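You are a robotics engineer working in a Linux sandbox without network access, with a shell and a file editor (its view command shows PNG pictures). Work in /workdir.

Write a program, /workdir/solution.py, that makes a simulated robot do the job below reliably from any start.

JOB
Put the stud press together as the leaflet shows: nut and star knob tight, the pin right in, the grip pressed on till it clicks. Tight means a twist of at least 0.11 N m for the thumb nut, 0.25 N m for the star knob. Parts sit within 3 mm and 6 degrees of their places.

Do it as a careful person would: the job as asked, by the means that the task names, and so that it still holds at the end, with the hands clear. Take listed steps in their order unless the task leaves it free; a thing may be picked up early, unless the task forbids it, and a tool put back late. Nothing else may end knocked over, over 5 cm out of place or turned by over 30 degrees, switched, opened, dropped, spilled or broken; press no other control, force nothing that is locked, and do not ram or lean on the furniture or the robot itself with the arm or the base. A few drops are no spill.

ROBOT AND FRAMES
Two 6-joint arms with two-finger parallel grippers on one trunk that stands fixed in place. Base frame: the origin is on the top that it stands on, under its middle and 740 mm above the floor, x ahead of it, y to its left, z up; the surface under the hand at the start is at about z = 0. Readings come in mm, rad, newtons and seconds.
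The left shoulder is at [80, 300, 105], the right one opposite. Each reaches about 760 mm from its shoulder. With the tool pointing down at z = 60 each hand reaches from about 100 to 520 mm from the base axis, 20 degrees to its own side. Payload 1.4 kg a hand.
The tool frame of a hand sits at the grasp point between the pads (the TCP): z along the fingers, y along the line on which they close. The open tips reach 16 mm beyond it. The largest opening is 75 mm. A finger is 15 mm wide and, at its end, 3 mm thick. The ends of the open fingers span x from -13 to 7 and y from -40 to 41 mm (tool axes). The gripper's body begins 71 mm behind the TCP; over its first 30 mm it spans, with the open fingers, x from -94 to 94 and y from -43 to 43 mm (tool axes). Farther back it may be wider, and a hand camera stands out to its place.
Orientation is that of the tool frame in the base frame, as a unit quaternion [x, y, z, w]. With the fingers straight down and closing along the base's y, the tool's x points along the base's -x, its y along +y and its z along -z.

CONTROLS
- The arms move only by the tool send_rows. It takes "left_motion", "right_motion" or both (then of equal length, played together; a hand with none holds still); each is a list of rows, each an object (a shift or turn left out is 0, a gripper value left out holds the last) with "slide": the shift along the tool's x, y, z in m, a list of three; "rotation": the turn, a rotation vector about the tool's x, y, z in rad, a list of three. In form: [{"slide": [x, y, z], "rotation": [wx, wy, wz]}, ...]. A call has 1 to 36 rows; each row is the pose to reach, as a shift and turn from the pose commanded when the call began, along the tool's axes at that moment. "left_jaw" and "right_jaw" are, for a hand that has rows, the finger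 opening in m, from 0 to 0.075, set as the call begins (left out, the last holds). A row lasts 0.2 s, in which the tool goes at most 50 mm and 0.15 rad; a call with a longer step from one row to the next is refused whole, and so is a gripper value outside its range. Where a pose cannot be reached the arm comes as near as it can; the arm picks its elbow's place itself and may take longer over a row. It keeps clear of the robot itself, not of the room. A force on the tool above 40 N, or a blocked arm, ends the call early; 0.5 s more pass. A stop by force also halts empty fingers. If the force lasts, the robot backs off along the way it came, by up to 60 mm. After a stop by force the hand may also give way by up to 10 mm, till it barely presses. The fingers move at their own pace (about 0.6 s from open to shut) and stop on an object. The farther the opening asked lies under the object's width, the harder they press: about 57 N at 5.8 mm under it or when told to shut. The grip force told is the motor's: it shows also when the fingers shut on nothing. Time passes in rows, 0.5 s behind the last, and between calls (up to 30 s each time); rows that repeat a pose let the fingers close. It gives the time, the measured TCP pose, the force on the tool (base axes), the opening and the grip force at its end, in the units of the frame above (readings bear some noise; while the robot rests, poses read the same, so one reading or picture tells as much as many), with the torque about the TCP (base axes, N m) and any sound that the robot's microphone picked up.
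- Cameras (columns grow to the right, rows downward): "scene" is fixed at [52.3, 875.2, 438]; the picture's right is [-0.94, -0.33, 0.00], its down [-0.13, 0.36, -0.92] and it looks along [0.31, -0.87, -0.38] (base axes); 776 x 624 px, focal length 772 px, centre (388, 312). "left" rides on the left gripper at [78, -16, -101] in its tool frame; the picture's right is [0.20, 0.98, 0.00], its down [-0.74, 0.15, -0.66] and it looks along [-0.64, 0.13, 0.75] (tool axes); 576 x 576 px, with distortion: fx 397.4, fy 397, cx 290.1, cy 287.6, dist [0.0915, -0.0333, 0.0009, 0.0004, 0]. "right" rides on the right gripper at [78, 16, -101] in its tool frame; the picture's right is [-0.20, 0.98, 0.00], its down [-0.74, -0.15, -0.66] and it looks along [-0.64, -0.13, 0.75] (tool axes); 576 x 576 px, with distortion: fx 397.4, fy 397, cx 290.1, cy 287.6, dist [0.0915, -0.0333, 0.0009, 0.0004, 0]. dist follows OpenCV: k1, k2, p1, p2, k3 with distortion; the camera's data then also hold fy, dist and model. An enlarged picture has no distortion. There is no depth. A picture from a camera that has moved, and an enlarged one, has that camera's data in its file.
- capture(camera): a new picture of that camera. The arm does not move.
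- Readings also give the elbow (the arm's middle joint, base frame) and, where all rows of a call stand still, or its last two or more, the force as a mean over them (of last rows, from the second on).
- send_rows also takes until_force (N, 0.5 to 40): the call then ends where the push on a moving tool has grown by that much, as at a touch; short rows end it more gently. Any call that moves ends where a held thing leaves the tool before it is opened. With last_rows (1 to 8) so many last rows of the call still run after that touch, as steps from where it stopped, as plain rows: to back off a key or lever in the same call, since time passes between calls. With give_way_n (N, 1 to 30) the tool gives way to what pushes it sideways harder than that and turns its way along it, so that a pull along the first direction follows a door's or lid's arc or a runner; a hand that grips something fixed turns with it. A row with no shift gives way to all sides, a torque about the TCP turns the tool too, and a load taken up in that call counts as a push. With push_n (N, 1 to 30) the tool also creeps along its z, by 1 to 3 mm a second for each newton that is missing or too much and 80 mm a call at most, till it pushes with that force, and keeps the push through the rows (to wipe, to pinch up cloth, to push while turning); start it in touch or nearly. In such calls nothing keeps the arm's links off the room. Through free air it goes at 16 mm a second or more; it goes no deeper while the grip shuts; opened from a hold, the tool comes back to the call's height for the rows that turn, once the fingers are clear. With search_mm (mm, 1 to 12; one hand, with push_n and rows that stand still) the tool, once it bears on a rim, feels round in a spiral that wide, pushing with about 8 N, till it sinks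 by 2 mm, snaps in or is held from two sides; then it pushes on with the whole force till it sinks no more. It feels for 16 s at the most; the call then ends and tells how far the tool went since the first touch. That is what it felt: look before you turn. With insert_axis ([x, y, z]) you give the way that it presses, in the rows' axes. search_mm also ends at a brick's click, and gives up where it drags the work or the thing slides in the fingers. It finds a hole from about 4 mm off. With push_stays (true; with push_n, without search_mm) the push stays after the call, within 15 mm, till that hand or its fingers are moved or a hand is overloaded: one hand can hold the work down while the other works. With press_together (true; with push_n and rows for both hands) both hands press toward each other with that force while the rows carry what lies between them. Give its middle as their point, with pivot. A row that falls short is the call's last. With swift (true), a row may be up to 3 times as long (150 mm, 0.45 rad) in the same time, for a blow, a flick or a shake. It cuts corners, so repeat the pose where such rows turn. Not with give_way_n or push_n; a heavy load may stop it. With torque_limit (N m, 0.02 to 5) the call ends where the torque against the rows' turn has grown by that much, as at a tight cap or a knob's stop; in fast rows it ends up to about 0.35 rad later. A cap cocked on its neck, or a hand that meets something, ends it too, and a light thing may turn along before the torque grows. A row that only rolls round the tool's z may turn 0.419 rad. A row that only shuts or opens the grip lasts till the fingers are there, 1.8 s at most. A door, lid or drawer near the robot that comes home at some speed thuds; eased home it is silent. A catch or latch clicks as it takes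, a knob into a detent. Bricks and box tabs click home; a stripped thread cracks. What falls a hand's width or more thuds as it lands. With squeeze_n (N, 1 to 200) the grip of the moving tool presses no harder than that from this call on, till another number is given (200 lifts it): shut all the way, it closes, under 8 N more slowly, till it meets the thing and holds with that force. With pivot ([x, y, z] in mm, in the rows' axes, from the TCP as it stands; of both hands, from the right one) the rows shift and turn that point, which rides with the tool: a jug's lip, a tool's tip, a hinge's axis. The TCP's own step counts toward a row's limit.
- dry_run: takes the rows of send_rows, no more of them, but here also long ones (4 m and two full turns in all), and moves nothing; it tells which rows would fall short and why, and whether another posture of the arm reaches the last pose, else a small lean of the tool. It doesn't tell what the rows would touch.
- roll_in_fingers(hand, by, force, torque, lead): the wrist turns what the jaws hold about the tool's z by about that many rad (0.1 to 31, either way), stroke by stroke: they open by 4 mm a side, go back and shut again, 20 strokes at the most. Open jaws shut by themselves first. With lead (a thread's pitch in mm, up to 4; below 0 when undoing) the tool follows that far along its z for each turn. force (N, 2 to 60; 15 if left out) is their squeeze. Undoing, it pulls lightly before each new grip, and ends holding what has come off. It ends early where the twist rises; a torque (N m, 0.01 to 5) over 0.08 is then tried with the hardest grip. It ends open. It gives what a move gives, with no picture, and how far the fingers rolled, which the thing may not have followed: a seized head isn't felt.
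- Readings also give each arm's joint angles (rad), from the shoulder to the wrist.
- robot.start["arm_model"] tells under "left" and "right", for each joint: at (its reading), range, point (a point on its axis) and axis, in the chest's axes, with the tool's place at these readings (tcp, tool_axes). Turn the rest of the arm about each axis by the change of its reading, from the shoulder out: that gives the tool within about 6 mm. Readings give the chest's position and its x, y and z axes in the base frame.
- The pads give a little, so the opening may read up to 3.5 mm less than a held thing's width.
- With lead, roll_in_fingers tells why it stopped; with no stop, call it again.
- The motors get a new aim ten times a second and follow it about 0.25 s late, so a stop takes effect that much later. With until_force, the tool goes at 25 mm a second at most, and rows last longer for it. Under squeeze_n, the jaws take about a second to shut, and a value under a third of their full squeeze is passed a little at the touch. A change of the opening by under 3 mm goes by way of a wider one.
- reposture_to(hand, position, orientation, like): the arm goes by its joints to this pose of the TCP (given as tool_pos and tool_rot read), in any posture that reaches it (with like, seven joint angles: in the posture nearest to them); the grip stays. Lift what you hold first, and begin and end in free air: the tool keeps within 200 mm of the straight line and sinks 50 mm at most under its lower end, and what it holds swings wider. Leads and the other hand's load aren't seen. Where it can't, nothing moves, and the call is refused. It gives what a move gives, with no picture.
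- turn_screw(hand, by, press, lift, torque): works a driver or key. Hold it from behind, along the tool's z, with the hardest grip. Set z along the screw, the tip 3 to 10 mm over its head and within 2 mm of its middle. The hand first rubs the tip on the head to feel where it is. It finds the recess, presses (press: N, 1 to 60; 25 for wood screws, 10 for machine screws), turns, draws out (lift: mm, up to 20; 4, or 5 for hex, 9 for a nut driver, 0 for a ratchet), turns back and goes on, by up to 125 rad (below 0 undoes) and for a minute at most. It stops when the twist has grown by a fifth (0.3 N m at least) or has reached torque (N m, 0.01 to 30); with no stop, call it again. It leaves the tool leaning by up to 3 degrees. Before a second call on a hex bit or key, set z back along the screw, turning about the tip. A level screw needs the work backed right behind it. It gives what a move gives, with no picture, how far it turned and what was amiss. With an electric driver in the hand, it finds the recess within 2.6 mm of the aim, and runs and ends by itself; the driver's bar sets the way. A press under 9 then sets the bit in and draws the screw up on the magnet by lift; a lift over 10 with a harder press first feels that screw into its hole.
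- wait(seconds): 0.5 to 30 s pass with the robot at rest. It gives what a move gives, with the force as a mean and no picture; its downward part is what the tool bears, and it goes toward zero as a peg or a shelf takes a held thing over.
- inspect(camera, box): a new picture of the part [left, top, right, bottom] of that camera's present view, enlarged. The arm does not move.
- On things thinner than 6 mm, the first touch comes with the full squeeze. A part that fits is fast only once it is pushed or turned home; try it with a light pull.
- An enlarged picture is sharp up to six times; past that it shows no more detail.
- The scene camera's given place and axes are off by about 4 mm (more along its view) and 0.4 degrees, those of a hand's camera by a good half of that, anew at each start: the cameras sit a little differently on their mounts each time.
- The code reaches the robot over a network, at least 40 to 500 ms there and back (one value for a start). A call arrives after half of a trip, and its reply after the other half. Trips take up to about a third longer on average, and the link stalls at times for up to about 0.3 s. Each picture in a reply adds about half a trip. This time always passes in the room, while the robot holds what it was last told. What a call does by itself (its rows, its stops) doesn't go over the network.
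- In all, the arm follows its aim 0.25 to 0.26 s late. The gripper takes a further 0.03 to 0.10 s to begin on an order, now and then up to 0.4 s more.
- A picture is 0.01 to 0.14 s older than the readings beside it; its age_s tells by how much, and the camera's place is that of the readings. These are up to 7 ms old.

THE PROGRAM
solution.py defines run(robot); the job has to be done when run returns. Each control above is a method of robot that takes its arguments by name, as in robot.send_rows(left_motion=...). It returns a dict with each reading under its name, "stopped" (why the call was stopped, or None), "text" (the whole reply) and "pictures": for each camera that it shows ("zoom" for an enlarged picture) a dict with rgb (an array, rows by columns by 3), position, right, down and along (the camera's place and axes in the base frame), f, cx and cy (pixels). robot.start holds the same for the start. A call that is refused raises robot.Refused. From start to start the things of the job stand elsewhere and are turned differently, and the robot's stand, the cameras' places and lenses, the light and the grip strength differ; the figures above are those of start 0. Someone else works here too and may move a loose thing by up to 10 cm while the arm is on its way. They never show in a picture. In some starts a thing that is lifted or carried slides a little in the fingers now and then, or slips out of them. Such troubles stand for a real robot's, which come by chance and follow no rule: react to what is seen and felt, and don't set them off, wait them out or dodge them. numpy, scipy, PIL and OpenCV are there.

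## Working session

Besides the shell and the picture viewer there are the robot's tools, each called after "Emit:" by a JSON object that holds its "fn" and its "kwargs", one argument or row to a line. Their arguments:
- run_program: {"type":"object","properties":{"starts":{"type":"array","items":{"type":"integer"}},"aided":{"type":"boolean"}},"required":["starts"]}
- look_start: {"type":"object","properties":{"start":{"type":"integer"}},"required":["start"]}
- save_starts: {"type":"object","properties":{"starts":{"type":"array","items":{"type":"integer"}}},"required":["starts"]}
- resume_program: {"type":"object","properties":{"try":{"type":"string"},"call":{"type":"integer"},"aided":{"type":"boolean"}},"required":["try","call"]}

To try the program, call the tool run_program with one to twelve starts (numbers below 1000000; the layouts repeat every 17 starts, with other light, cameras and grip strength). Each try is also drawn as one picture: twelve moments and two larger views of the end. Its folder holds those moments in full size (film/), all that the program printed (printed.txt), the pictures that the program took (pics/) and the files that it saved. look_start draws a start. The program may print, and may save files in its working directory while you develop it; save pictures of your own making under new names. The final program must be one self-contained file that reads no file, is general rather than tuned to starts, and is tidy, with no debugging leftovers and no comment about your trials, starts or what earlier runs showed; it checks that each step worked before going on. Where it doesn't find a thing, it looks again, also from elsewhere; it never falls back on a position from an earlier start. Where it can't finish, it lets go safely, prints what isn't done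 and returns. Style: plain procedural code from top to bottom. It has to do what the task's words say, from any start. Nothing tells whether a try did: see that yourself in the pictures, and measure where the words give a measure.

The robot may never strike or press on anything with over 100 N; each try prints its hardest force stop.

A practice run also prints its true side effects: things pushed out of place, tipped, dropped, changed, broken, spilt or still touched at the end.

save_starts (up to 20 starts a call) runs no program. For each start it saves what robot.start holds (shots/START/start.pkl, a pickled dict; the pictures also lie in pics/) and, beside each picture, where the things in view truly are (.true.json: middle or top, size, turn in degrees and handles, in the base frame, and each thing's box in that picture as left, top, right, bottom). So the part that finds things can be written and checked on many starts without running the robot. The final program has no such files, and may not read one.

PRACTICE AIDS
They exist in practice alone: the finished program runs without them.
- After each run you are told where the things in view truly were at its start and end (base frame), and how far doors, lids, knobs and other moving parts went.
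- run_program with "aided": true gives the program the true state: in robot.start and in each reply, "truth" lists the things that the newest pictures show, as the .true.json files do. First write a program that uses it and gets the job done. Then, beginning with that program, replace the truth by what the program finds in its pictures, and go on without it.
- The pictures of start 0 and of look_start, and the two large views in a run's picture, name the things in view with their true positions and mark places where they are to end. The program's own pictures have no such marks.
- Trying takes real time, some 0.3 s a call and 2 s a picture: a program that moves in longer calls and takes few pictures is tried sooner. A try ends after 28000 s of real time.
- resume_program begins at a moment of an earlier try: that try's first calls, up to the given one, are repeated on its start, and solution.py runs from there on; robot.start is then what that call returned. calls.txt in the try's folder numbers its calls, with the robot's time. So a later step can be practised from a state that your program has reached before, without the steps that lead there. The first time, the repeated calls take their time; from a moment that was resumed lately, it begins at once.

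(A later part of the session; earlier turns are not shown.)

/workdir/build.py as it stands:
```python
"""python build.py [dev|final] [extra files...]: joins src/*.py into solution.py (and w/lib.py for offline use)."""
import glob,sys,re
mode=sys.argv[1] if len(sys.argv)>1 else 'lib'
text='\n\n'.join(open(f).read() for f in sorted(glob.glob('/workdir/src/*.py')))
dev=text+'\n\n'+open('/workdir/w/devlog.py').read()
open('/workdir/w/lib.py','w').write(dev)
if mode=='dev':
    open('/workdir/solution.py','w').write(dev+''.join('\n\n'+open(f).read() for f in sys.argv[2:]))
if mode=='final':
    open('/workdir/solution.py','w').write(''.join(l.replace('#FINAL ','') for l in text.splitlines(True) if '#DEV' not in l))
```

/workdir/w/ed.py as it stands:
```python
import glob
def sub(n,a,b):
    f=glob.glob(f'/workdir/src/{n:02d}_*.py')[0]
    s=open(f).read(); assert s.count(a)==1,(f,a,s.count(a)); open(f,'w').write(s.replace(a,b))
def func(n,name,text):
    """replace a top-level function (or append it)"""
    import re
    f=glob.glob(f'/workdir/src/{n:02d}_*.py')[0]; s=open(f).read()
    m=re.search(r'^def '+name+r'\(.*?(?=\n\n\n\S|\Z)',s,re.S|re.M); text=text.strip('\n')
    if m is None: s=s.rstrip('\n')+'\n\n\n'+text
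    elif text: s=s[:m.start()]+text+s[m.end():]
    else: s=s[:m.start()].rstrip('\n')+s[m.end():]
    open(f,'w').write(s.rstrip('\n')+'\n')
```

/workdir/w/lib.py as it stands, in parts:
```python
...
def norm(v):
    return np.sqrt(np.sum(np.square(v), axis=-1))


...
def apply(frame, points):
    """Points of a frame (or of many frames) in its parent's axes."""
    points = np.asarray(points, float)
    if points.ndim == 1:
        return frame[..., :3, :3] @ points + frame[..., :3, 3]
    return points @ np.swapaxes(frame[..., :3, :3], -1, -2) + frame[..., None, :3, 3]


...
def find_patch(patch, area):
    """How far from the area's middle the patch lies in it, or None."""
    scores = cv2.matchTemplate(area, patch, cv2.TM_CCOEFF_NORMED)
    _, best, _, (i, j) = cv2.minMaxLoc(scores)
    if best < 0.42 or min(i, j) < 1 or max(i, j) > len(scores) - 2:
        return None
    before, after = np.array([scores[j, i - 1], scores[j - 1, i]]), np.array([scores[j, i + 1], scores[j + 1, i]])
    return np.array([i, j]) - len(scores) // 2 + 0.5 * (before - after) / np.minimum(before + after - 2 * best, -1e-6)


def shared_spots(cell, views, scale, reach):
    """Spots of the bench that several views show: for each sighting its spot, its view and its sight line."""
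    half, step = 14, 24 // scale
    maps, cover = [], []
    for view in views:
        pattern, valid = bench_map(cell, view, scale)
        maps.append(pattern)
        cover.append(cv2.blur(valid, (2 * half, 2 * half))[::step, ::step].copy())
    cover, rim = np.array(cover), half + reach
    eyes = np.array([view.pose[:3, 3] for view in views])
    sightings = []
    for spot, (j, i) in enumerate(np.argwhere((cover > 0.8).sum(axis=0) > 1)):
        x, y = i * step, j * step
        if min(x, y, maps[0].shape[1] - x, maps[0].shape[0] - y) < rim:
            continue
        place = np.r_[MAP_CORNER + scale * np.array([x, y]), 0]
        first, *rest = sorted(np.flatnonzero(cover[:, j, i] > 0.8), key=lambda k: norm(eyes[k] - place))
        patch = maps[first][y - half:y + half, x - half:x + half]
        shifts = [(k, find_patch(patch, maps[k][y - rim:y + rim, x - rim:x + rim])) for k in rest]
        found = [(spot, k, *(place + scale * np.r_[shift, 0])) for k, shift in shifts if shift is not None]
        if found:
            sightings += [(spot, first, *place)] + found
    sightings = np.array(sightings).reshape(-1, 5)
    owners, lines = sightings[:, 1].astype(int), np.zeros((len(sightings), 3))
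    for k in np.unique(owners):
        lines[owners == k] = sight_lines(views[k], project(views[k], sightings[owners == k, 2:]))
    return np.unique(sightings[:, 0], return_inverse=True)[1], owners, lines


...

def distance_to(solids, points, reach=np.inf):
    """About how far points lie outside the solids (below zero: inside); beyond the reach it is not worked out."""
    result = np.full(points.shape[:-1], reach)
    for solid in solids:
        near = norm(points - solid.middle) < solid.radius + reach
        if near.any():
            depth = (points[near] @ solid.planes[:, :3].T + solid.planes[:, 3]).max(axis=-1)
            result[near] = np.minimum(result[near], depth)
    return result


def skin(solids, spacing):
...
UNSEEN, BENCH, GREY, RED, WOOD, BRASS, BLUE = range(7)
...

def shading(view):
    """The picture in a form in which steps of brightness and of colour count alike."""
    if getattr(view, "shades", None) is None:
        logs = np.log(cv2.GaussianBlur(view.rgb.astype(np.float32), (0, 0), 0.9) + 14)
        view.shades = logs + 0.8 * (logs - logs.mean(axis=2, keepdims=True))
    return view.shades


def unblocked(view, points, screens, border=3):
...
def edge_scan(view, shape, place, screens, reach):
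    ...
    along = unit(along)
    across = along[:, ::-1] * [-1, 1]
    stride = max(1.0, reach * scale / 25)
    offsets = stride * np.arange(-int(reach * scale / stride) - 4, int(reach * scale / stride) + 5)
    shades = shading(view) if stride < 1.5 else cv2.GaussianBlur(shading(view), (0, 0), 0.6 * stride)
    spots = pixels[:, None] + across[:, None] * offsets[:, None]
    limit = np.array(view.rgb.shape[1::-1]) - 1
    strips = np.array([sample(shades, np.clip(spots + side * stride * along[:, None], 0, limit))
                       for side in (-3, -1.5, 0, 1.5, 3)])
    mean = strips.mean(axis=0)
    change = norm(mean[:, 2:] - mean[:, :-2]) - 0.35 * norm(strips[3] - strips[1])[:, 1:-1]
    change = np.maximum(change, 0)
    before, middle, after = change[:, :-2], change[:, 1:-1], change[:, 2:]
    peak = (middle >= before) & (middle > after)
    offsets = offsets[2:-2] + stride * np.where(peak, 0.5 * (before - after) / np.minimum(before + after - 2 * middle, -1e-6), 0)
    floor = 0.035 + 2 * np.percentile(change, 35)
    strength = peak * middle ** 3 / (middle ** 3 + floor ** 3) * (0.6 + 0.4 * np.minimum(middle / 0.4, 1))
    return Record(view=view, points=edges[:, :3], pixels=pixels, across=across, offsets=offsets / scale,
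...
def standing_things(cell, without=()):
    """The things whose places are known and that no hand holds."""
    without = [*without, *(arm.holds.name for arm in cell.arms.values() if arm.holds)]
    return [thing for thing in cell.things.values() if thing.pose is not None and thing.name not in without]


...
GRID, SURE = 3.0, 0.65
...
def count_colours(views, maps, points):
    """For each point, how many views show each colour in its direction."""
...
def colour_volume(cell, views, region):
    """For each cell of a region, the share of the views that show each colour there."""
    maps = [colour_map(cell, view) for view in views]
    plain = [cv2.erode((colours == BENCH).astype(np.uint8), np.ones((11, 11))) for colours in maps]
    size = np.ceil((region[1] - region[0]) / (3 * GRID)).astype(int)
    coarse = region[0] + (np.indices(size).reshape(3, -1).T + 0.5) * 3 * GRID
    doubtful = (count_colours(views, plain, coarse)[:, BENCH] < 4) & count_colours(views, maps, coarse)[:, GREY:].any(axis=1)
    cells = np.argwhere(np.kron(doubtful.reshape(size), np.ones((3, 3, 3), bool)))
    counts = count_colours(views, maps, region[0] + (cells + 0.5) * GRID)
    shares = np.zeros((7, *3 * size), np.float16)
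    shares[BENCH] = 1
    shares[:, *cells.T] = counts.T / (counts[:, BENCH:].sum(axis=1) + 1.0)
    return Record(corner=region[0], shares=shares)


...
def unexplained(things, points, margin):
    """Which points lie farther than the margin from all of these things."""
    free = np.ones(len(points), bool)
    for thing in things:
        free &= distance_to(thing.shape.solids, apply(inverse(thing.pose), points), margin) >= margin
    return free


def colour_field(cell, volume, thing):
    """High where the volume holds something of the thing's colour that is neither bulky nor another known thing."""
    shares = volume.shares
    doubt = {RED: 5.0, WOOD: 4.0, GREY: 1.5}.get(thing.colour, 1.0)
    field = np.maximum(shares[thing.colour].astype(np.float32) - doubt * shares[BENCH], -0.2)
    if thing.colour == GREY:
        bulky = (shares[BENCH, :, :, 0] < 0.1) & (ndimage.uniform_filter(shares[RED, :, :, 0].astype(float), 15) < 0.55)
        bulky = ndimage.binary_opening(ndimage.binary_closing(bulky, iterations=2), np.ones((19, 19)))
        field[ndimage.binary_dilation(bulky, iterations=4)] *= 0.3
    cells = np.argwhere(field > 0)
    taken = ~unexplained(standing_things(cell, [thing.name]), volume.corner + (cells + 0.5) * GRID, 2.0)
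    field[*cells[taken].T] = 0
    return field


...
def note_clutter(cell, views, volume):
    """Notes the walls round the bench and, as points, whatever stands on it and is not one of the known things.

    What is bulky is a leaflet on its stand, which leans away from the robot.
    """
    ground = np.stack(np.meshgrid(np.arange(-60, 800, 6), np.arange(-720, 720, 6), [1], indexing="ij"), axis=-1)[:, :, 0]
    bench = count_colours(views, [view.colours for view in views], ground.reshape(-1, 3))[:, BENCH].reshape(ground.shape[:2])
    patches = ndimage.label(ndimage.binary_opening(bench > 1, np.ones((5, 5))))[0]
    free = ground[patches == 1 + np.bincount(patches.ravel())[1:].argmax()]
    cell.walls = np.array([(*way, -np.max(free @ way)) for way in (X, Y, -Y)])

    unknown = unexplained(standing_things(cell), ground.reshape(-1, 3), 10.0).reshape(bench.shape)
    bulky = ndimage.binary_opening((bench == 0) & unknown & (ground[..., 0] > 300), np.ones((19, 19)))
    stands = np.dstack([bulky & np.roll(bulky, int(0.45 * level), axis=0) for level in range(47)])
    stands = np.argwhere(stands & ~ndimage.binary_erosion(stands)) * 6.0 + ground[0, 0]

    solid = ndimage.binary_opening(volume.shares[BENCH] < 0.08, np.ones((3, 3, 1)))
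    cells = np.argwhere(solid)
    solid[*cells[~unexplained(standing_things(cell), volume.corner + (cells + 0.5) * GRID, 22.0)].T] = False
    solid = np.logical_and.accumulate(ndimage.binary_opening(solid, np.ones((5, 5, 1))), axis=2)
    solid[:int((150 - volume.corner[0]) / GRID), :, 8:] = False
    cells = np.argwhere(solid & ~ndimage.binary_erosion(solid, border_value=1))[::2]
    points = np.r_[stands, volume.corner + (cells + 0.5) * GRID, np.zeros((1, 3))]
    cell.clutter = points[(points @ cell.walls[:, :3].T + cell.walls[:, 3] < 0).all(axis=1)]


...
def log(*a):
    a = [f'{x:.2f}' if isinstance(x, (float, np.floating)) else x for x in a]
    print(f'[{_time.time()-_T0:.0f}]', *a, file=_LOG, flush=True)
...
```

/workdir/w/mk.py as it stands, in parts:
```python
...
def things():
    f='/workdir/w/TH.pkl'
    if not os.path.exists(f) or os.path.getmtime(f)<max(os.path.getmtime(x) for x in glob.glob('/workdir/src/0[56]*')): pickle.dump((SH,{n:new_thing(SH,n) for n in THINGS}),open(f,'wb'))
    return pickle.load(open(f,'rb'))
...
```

```bash
cd /workdir; for s in 25 27 30 35; do echo == $s; tail -n 3 runs/017_start$s/log.txt | cut -c1-150; cat runs/017_start$s/printed.txt | tail -3; ls -la --time-style=full-iso runs/017_start$s/log.txt | cut -c30-80; done; for s in 19 20 21 24 25 27 29 30 31 33 35 40; do stat -c "$s %w %y" runs/017_start$s/log.txt | cut -c1-23,50-60; done; dmesg 2>/dev/null | tail -5; cat /sys/fs/cgroup/memory.events /sys/fs/cgroup/memory.max 2>/dev/null; free -m
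```

```text
== 25
[285] hunt grip (1.11, 164, -89, 22, 0.0) (1.05, 165, -90, 22, -0.0)
[287] hunt ram (0.83, 410, 231, 66, 1.0)
[309] hunt knob (0.83, 181, 131, 13, 1.0) (0.83, 181, 131, 13, 1.0) (0.83, 181, 131, 13, 1.0)
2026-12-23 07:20:10.741097789 +0000 runs/017_start2
== 27
[128] calib 3976 0.29 0.97 0.33 1.43 15
[153] calib 4217 0.16 0.99 0.43 1.48 15
[187] calib 5636 0.11 1.00 0.58 1.52 15
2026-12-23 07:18:23.685102596 +0000 runs/017_start2
== 30
[135] calib 3637 0.37 0.94 0.41 1.80 13
[157] calib 4016 0.20 0.99 0.55 1.76 13
[193] calib 5234 0.15 0.99 0.68 1.77 13
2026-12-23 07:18:14.213103022 +0000 runs/017_start3
== 35
[294] hunt lever (1.02, 209, -102, 15, 0.0)
[297] hunt grip (1.12, 263, -76, 22, 0.0) (1.06, 263, -77, 22, 0.0)
[298] hunt ram (0.97, 326, 288, 66, 1.0)
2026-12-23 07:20:16.933097510 +0000 runs/017_start3
19 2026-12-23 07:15:34. 07:55:41.7
20 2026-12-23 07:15:01. 07:48:11.8
21 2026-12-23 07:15:13. 07:34:43.8
24 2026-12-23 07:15:32. 07:53:47.7
25 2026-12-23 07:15:02. 07:20:10.7
27 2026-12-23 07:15:16. 07:18:23.6
29 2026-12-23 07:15:00. 07:47:38.1
30 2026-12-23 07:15:00. 07:18:14.2
31 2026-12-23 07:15:35. 07:44:18.3
33 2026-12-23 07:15:30. 07:48:37.0
35 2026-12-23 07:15:18. 07:20:16.9
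40 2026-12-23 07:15:15. 07:50:22.1
               total        used        free      shared  buff/cache   available
Mem:            3984         388        2769          13        1068        3596
Swap:              0           0           0
```

```bash
cd /workdir/w && python3 - <<'E'
from ed import *
func(5,'distance_to','''
def distance_to(solids, points, reach=np.inf):
    """About how far points lie outside the solids (below zero: inside); beyond the reach it is not worked out."""
    flat = points.reshape(-1, 3)
    result = np.full(len(flat), reach)
    for solid in solids:
        near = np.flatnonzero(norm(flat - solid.middle) < solid.radius + reach)
        for rows in np.array_split(near, len(near) // 10000 + 1):
            result[rows] = np.minimum(result[rows], (flat[rows] @ solid.planes[:, :3].T + solid.planes[:, 3]).max(axis=1))
    return result.reshape(points.shape[:-1])
''')
sub(9,'''    cells = np.argwhere(np.kron(doubtful.reshape(size), np.ones((3, 3, 3), bool)))
    counts = count_colours(views, maps, region[0] + (cells + 0.5) * GRID)
    shares = np.zeros((7, *3 * size), np.float16)
    shares[BENCH] = 1
    shares[:, *cells.T] = counts.T / (counts[:, BENCH:].sum(axis=1) + 1.0)
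    return Record(corner=region[0], shares=shares)
''','''    fine = np.flatnonzero(np.kron(doubtful.reshape(size), np.ones((3, 3, 3), bool)))
    shares = np.zeros((7, *3 * size), np.float16)
    shares[BENCH] = 1
    for batch in np.array_split(fine, 30):
        cells = np.unravel_index(batch, 3 * size)
        counts = count_colours(views, maps, region[0] + (np.transpose(cells) + 0.5) * GRID)
        shares[:, *cells] = counts.T / (counts[:, BENCH:].sum(axis=1) + 1.0)
    return Record(corner=region[0], shares=shares)
''')
sub(9,'''    cells = np.argwhere(field > 0)
    taken = ~unexplained(standing_things(cell, [thing.name]), volume.corner + (cells + 0.5) * GRID, 2.0)
    field[*cells[taken].T] = 0
    return field
''','''    field[taken_up(volume, field > 0, standing_things(cell, [thing.name]), 2.0)] = 0
    return field
''')
sub(9,'''def colour_field(cell''','''def taken_up(volume, marked, things, margin):
    """Which of the volume's marked cells lie within the margin of one of these things."""
    taken = np.zeros_like(marked)
    for thing in things:
        corners = apply(thing.pose, thing.shape.bounds) - volume.corner
        low, high = np.maximum([corners.min(axis=0) - margin, corners.max(axis=0) + margin + GRID], 0).astype(int) // int(GRID)
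        cells = np.argwhere(marked[*map(slice, low, high)]) + low
        taken[*cells.T] |= ~unexplained([thing], volume.corner + (cells + 0.5) * GRID, margin)
    return taken


def colour_field(cell''')
sub(9,'''    cells = np.argwhere(solid)
    solid[*cells[~unexplained(standing_things(cell), volume.corner + (cells + 0.5) * GRID, 22.0)].T] = False
''','''    solid &= ~taken_up(volume, solid, standing_things(cell), 22.0)
''')
func(7,'shading','''
def shading(view):
    """The picture in a form in which steps of brightness and of colour count alike, in thousandths."""
    if view.shades is None:
        logs = 1000 * np.log(cv2.GaussianBlur(view.rgb.astype(np.float32), (0, 0), 0.9) + 14)
        view.shades = (logs + 0.8 * (logs - logs.mean(axis=2, keepdims=True))).astype(np.int16)
    return view.shades
''')
sub(7,"                       for side in (-3, -1.5, 0, 1.5, 3)])\n","                       for side in (-3, -1.5, 0, 1.5, 3)], np.float32) / 1000\n")
sub(4,"        maps.append(pattern)\n","        maps.append(pattern.astype(np.float16))\n")
sub(4,"cv2.matchTemplate(area, patch, cv2","cv2.matchTemplate(area.astype(np.float32), patch.astype(np.float32), cv2")
E
cd ..; python3 build.py lib; cd w; timeout 570 python3 t3.py
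```

```text
start (115, 215)
   new_shape now 0 extra 125 (120, 226)
   new_shape now 1 extra 76 (120, 226)
   new_shape now 4 extra 70 (120, 226)
loaded (134, 226)
   shared_spots now 40 extra 96 (199, 256)
calib (199, 256)
   colour_volume now 40 extra 122 (272, 271)
   likely_poses now 191 extra 46 (356, 356)
   likely_poses now 193 extra 46 (358, 358)
search (242, 358)
head (243, 358)
lever (243, 358)
   make_plan now 8 extra 129 (248, 358)
pin (248, 358)
```

```bash
cd /workdir; X='anchor' W=200 w/L 017_start21 'SNAP before head' 'XXX' | head -50; grep -n -m2 -B24 -A18 "was blocked" runs/017_start21/replies.txt | grep "#\|left" | cut -c1-200 | head -50
```

```text
[924] SNAP before head call 385 t 1042.60 cpu 98.38
[936] close head 2 match 0.69 0.00 [0.85 -1.21 2.06 0.07 0. 0.05] [76.7 -70.37 2.38]
[937] plan head 13.11 pick_up left 24
[948] settle [-1.84 -0.05 -1.56] [-0.05 0.05 -0.6]
[948] settle [-0.18 -0.08 0.62] [0.06 0.02 0.2]
[949] hover head left match 0.70 456.25 [-0.69 0.34 -0. -0. -0.01 -0.23]
[950] settle [1.94 -1.73 3.18] [-0.52 -0.08 0.22]
[951] settle [1.82 0.27 0.16] [0.06 -0.09 0.47]
[951] settle [-0.14 1.01 -1.1] [0.06 -0.14 -0.01]
[954] shut 25.00 of 24.60 50.10 [1.23 0.13 1.74 -0.57 -0.1 0.03]
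[962] settle [-3.86 2.82 -1.89] [0.61 0.71 -0.13]
[964] settle [-2.99 2.5 -2.85] [0.79 0.45 -0.24]
[965] settle [-1.66 0.96 -1.07] [0.42 0.11 -0.27]
[967] grasp head 1 match 0.80 [3.6 -0.34 1.34 -0.04 0.61 -0.02] gap 25.00
[967] plan head 7.21 put_down left 24
[977] STOP left stopped in row 4 (left hand): the arm was blocked; the commanded pose is now the measured one [0.38 -1.45 -3.94] 
[977] TROUBLE the left arm fell short: stopped in row 4 (left hand): the arm was blocked; the commanded pose is now the measured one
[985] STOP left stopped in row 17 (left hand): the arm was blocked; the commanded pose is now the measured one [1.23 -1.58 -4.97] 
[985] TROUBLE the left arm fell short: stopped in row 17 (left hand): the arm was blocked; the commanded pose is now the measured one
[992] STOP left stopped in row 16 (left hand): the arm was blocked; the commanded pose is now the measured one [0.78 -1.08 -4.93] 
[992] TROUBLE the left arm fell short: stopped in row 16 (left hand): the arm was blocked; the commanded pose is now the measured one
[998] STOP left stopped in row 14 (left hand): the arm was blocked; the commanded pose is now the measured one [0.21 -0.85 -5.47] 
[998] TROUBLE the left arm fell short: stopped in row 14 (left hand): the arm was blocked; the commanded pose is now the measured one
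[999] SNAP before head call 417 t 1131.60 cpu 104.34
[1001] plan head 7.45 put_down left 23
[1009] settle [-5.91 18.07 -58.42] [7.73 3.99 0.85]
[1013] settle [-4.97 6.39 -16.37] [2.1 1.92 0.18]
[1014] settle [-2.41 2.23 -3.02] [0.37 0.59 -0.01]
[1016] settle [-0.68 0.38 2.67] [-0.14 0.04 -0.03]
[1017] grasp head 1 match 0.82 [-2.5 0.2 2.03 0. -1.97 0.16] gap 25.00
[1019] settle [-2.45 0.49 -4.44] [0.52 -0.05 -0.4]
[1021] settle [-1.73 0.36 -0.77] [-0.04 0.11 -0.04]
[1021] TROUBLE something is in the left hand's way
[1027] STOP left stopped in row 17 (left hand): the arm was blocked; the commanded pose is now the measured one [1.94 -3.31 -4.78] 
[1027] TROUBLE the left arm fell short: stopped in row 17 (left hand): the arm was blocked; the commanded pose is now the measured one
[1035] STOP left stopped in row 19 (left hand): the arm was blocked; the commanded pose is now the measured one [1.55 -3.21 -4.84] 
[1035] TROUBLE the left arm fell short: stopped in row 19 (left hand): the arm was blocked; the commanded pose is now the measured one
[1048] STOP left stopped in row 18 (left hand): the arm was blocked; the commanded pose is now the measured one [0.72 -0.68 -4.22] 
[1048] TROUBLE the left arm fell short: stopped in row 18 (left hand): the arm was blocked; the commanded pose is now the measured one
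[1050] SNAP before head call 433 t 1174.00 cpu 106.80
[1052] plan head 7.12 put_down left 24
[1061] STOP left stopped in row 17 (left hand): the arm was blocked; the commanded pose is now the measured one [2.83 -4.69 -4.46] 
[1061] TROUBLE the left arm fell short: stopped in row 17 (left hand): the arm was blocked; the commanded pose is now the measured one
[1069] SNAP before head call 437 t 1186.90 cpu 108.51
[1076] plan head 4.12 put_down left 90
[1091] STOP left stopped in row 21 (left hand): the arm was blocked; the commanded pose is now the measured one [1.33 -2.99 -4.65] 
[1091] TROUBLE the left arm fell short: stopped in row 21 (left hand): the arm was blocked; the commanded pose is now the measured one
[1104] STOP left stopped in row 18 (left hand): the arm was blocked; the commanded pose is now the measured one [-1.73 3.16 -5.28] 
[1104] TROUBLE the left arm fell short: stopped in row 18 (left hand): the arm was blocked; the commanded pose is now the measured one
[1115] STOP left stopped in row 18 (left hand): the arm was blocked; the commanded pose is now the measured one [2.28 -3.4 -4.9] 
7106-# 410 send_rows {'left_motion': 4} 
7108-left_tool_pos: [301.5, -319.4, 105.7]
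7109-left_tool_rot: [0.622, 0.478, -0.484, 0.388]
7110-left_ft_force: [-0.9, 1.2, -2.5]
7111-left_mean force: [0.38, -1.45, -3.94]
7112-left_torque: [-0.05, -0.01, 0.04]
7113-left_finger_gap: 24.8
7114-left_grip_force: 49.8
7115-left_joint angles: [1.04, 0.923, 0.0, 1.105, -0.138, 0.827, -0.241]
7116-left_elbow: [177.1, 101.0, 263.9]
7126-left joints allow a turn about the tool's z of: [1.745, -2.269]
7130:stopped in row 4 (left hand): the arm was blocked; the commanded pose is now the measured one
7131-# 411 wait {'seconds': 0.5} 
7133-left_tool_pos: [301.5, -319.5, 105.9]
7134-left_tool_rot: [0.622, 0.478, -0.484, 0.388]
7135-left_ft_force: [-0.1, -0.3, -2.5]
7136-left_mean force: [0.01, 0.21, -2.08]
7137-left_torque: [-0.03, 0.01, 0.02]
7138-left_finger_gap: 25.0
7139-left_grip_force: 49.9
7140-left_joint angles: [1.04, 0.923, 0.0, 1.105, -0.138, 0.827, -0.241]
7141-left_elbow: [177.1, 101.0, 263.9]
7154-# 412 send_rows {'left_motion': 17} 
7156-left_tool_pos: [302.1, -318.6, 112.6]
7157-left_tool_rot: [0.62, 0.476, -0.484, 0.393]
7158-left_ft_force: [1.0, -0.7, -3.7]
7159-left_mean force: [1.23, -1.58, -4.97]
7160-left_torque: [0.04, -0.06, -0.02]
7161-left_finger_gap: 25.0
7162-left_grip_force: 50.4
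7163-left_joint angles: [1.04, 0.909, 0.0, 1.112, -0.141, 0.829, -0.237]
7164-left_elbow: [176.0, 103.2, 267.1]
7174-left joints allow a turn about the tool's z of: [1.745, -2.269]
7178:stopped in row 17 (left hand): the arm was blocked; the commanded pose is now the measured one
7179-# 413 wait {'seconds': 0.5} 
7181-left_tool_pos: [302.1, -318.6, 112.7]
7182-left_tool_rot: [0.62, 0.476, -0.484, 0.393]
7183-left_ft_force: [-0.1, -1.6, -4.4]
7184-left_mean force: [0.49, -0.91, -4.23]
7185-left_torque: [0.08, -0.04, -0.01]
7186-left_finger_gap: 25.0
7187-left_grip_force: 50.0
7188-left_joint angles: [1.04, 0.909, 0.0, 1.112, -0.141, 0.829, -0.237]
7189-left_elbow: [176.0, 103.2, 267.1]
```

View /workdir/runs/017_start21/film.png

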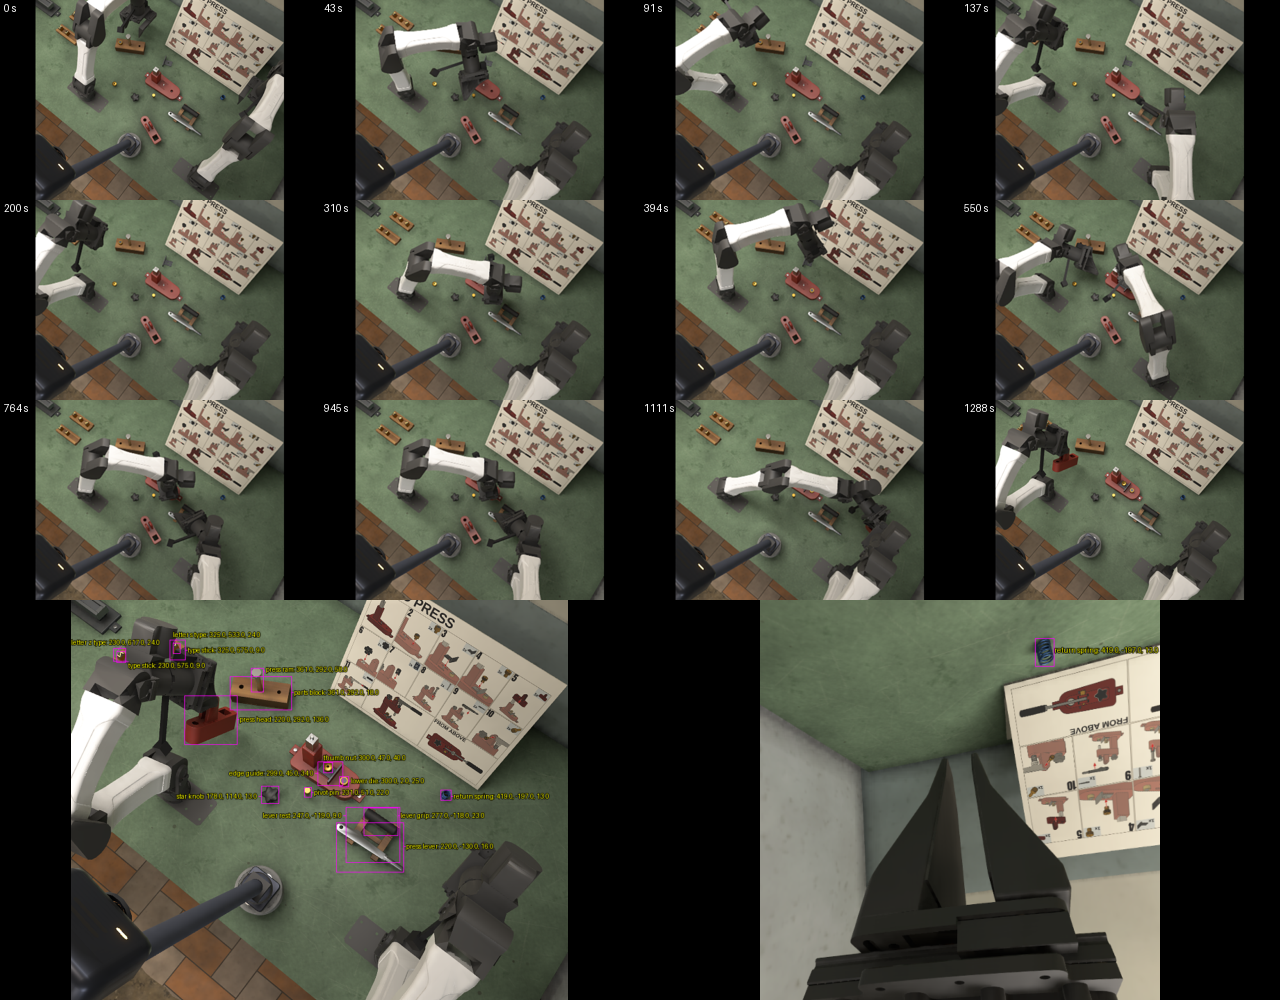

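```bash
cd /workdir && ls src w && wc -l src/* && cat w/L && cat w/ed.py
```

```text
src:
01_geometry.py
02_arm.py
03_motion.py
04_pictures.py
05_shapes.py
06_parts.py
07_fitting.py
08_travel.py
09_finding.py
10_looking.py
11_planning.py
12_handling.py
13_assembling.py
14_job.py

w:
GT.pkl
L
M
P11.pkl
SH.pkl
TH.pkl
__pycache__
a1.py
a2.py
a3.py
a4.py
a5.py
a6.py
a7.py
ba.py
ba11.pkl
big.png
c1.py
c2.py
c3.py
c4.py
cell0.pkl
cell10.pkl
cell12.pkl
cell13.pkl
cell14.pkl
cell16.pkl
cell18.pkl
cell2.pkl
cell22.pkl
cell23.pkl
cell26.pkl
cell28.pkl
cell3.pkl
cell4.pkl
cell6.pkl
cell7.pkl
cell8.pkl
close11.pkl
d_base.png
d_die.png
d_grip.png
d_guide.png
d_head.png
d_knob.png
d_lever.png
d_nut.png
d_pin.png
d_ram.png
d_spring.png
devlog.py
dims.py
e1.py
e2.py
e3.py
ed.py
exp1.py
exp_close.py
exp_survey.py
f1.py
g1.py
g2.py
g3.py
id.py
id2.py
kin.py
leaf.png
leaflet_keep.png
lib.py
m.png
m2.png
m23.png
m26.png
mk.py
mk1.log
mk2.log
mock.py
mont.py
o1.txt
o2.txt
off.py
p1.py
p2.py
plan.py
q1.py
q2.py
q3.py
q4.py
q5.py
q6.py
r1.py
rd.py
rect.py
reg.py
s1.py
s2.py
s3.py
snaps.txt
src_bak1
src_bak2
src_bak3
sv.py
t.py
t1.py
t2.py
t3.py
v0.png
v1.py
v10.png
v12.png
v2.png
v3.png
v4.png
v6.png
v7.png
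v8.png
    88 src/01_geometry.py
   135 src/02_arm.py
   124 src/03_motion.py
   199 src/04_pictures.py
   124 src/05_shapes.py
   153 src/06_parts.py
   153 src/07_fitting.py
   147 src/08_travel.py
   251 src/09_finding.py
   181 src/10_looking.py
   198 src/11_planning.py
   155 src/12_handling.py
   403 src/13_assembling.py
    87 src/14_job.py
  2398 total
#!/bin/bash
# L run from-pattern to-pattern : log excerpt
sed -n "/$2/,/$3/p" /workdir/runs/$1*/log.txt | grep -v -e ' pic ' ${X:+-e "$X"} | tr -s ' ' | sed 's/\[ /[/g; s/ \]/]/g' | cut -c1-${W:-150}
import glob
def sub(n,a,b):
    f=glob.glob(f'/workdir/src/{n:02d}_*.py')[0]
    s=open(f).read(); assert s.count(a)==1,(f,a,s.count(a)); open(f,'w').write(s.replace(a,b))
def func(n,name,text):
    """replace a top-level function (or append it)"""
    import re
    f=glob.glob(f'/workdir/src/{n:02d}_*.py')[0]; s=open(f).read()
    m=re.search(r'^def '+name+r'\(.*?(?=\n\n\n\S|\Z)',s,re.S|re.M); text=text.strip('\n')
    if m is None: s=s.rstrip('\n')+'\n\n\n'+text
    elif text: s=s[:m.start()]+text+s[m.end():]
    else: s=s[:m.start()].rstrip('\n')+s[m.end():]
    open(f,'w').write(s.rstrip('\n')+'\n')
```

```bash
cd /workdir && grep -n -i "short\|go no farther\|blocked" runs/017_start31/log.txt | head -30; grep -n -i "go no farther" runs/017_start31/replies.txt | cut -c1-900 | head -8
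```

```text
596:[1582] TROUBLE the left arm fell short: it can go no farther
610:[1623] TROUBLE the left arm fell short: it can go no farther
626:[1692] TROUBLE the left arm fell short: it can go no farther
663:[1723] TROUBLE the left arm fell short: it can go no farther
```

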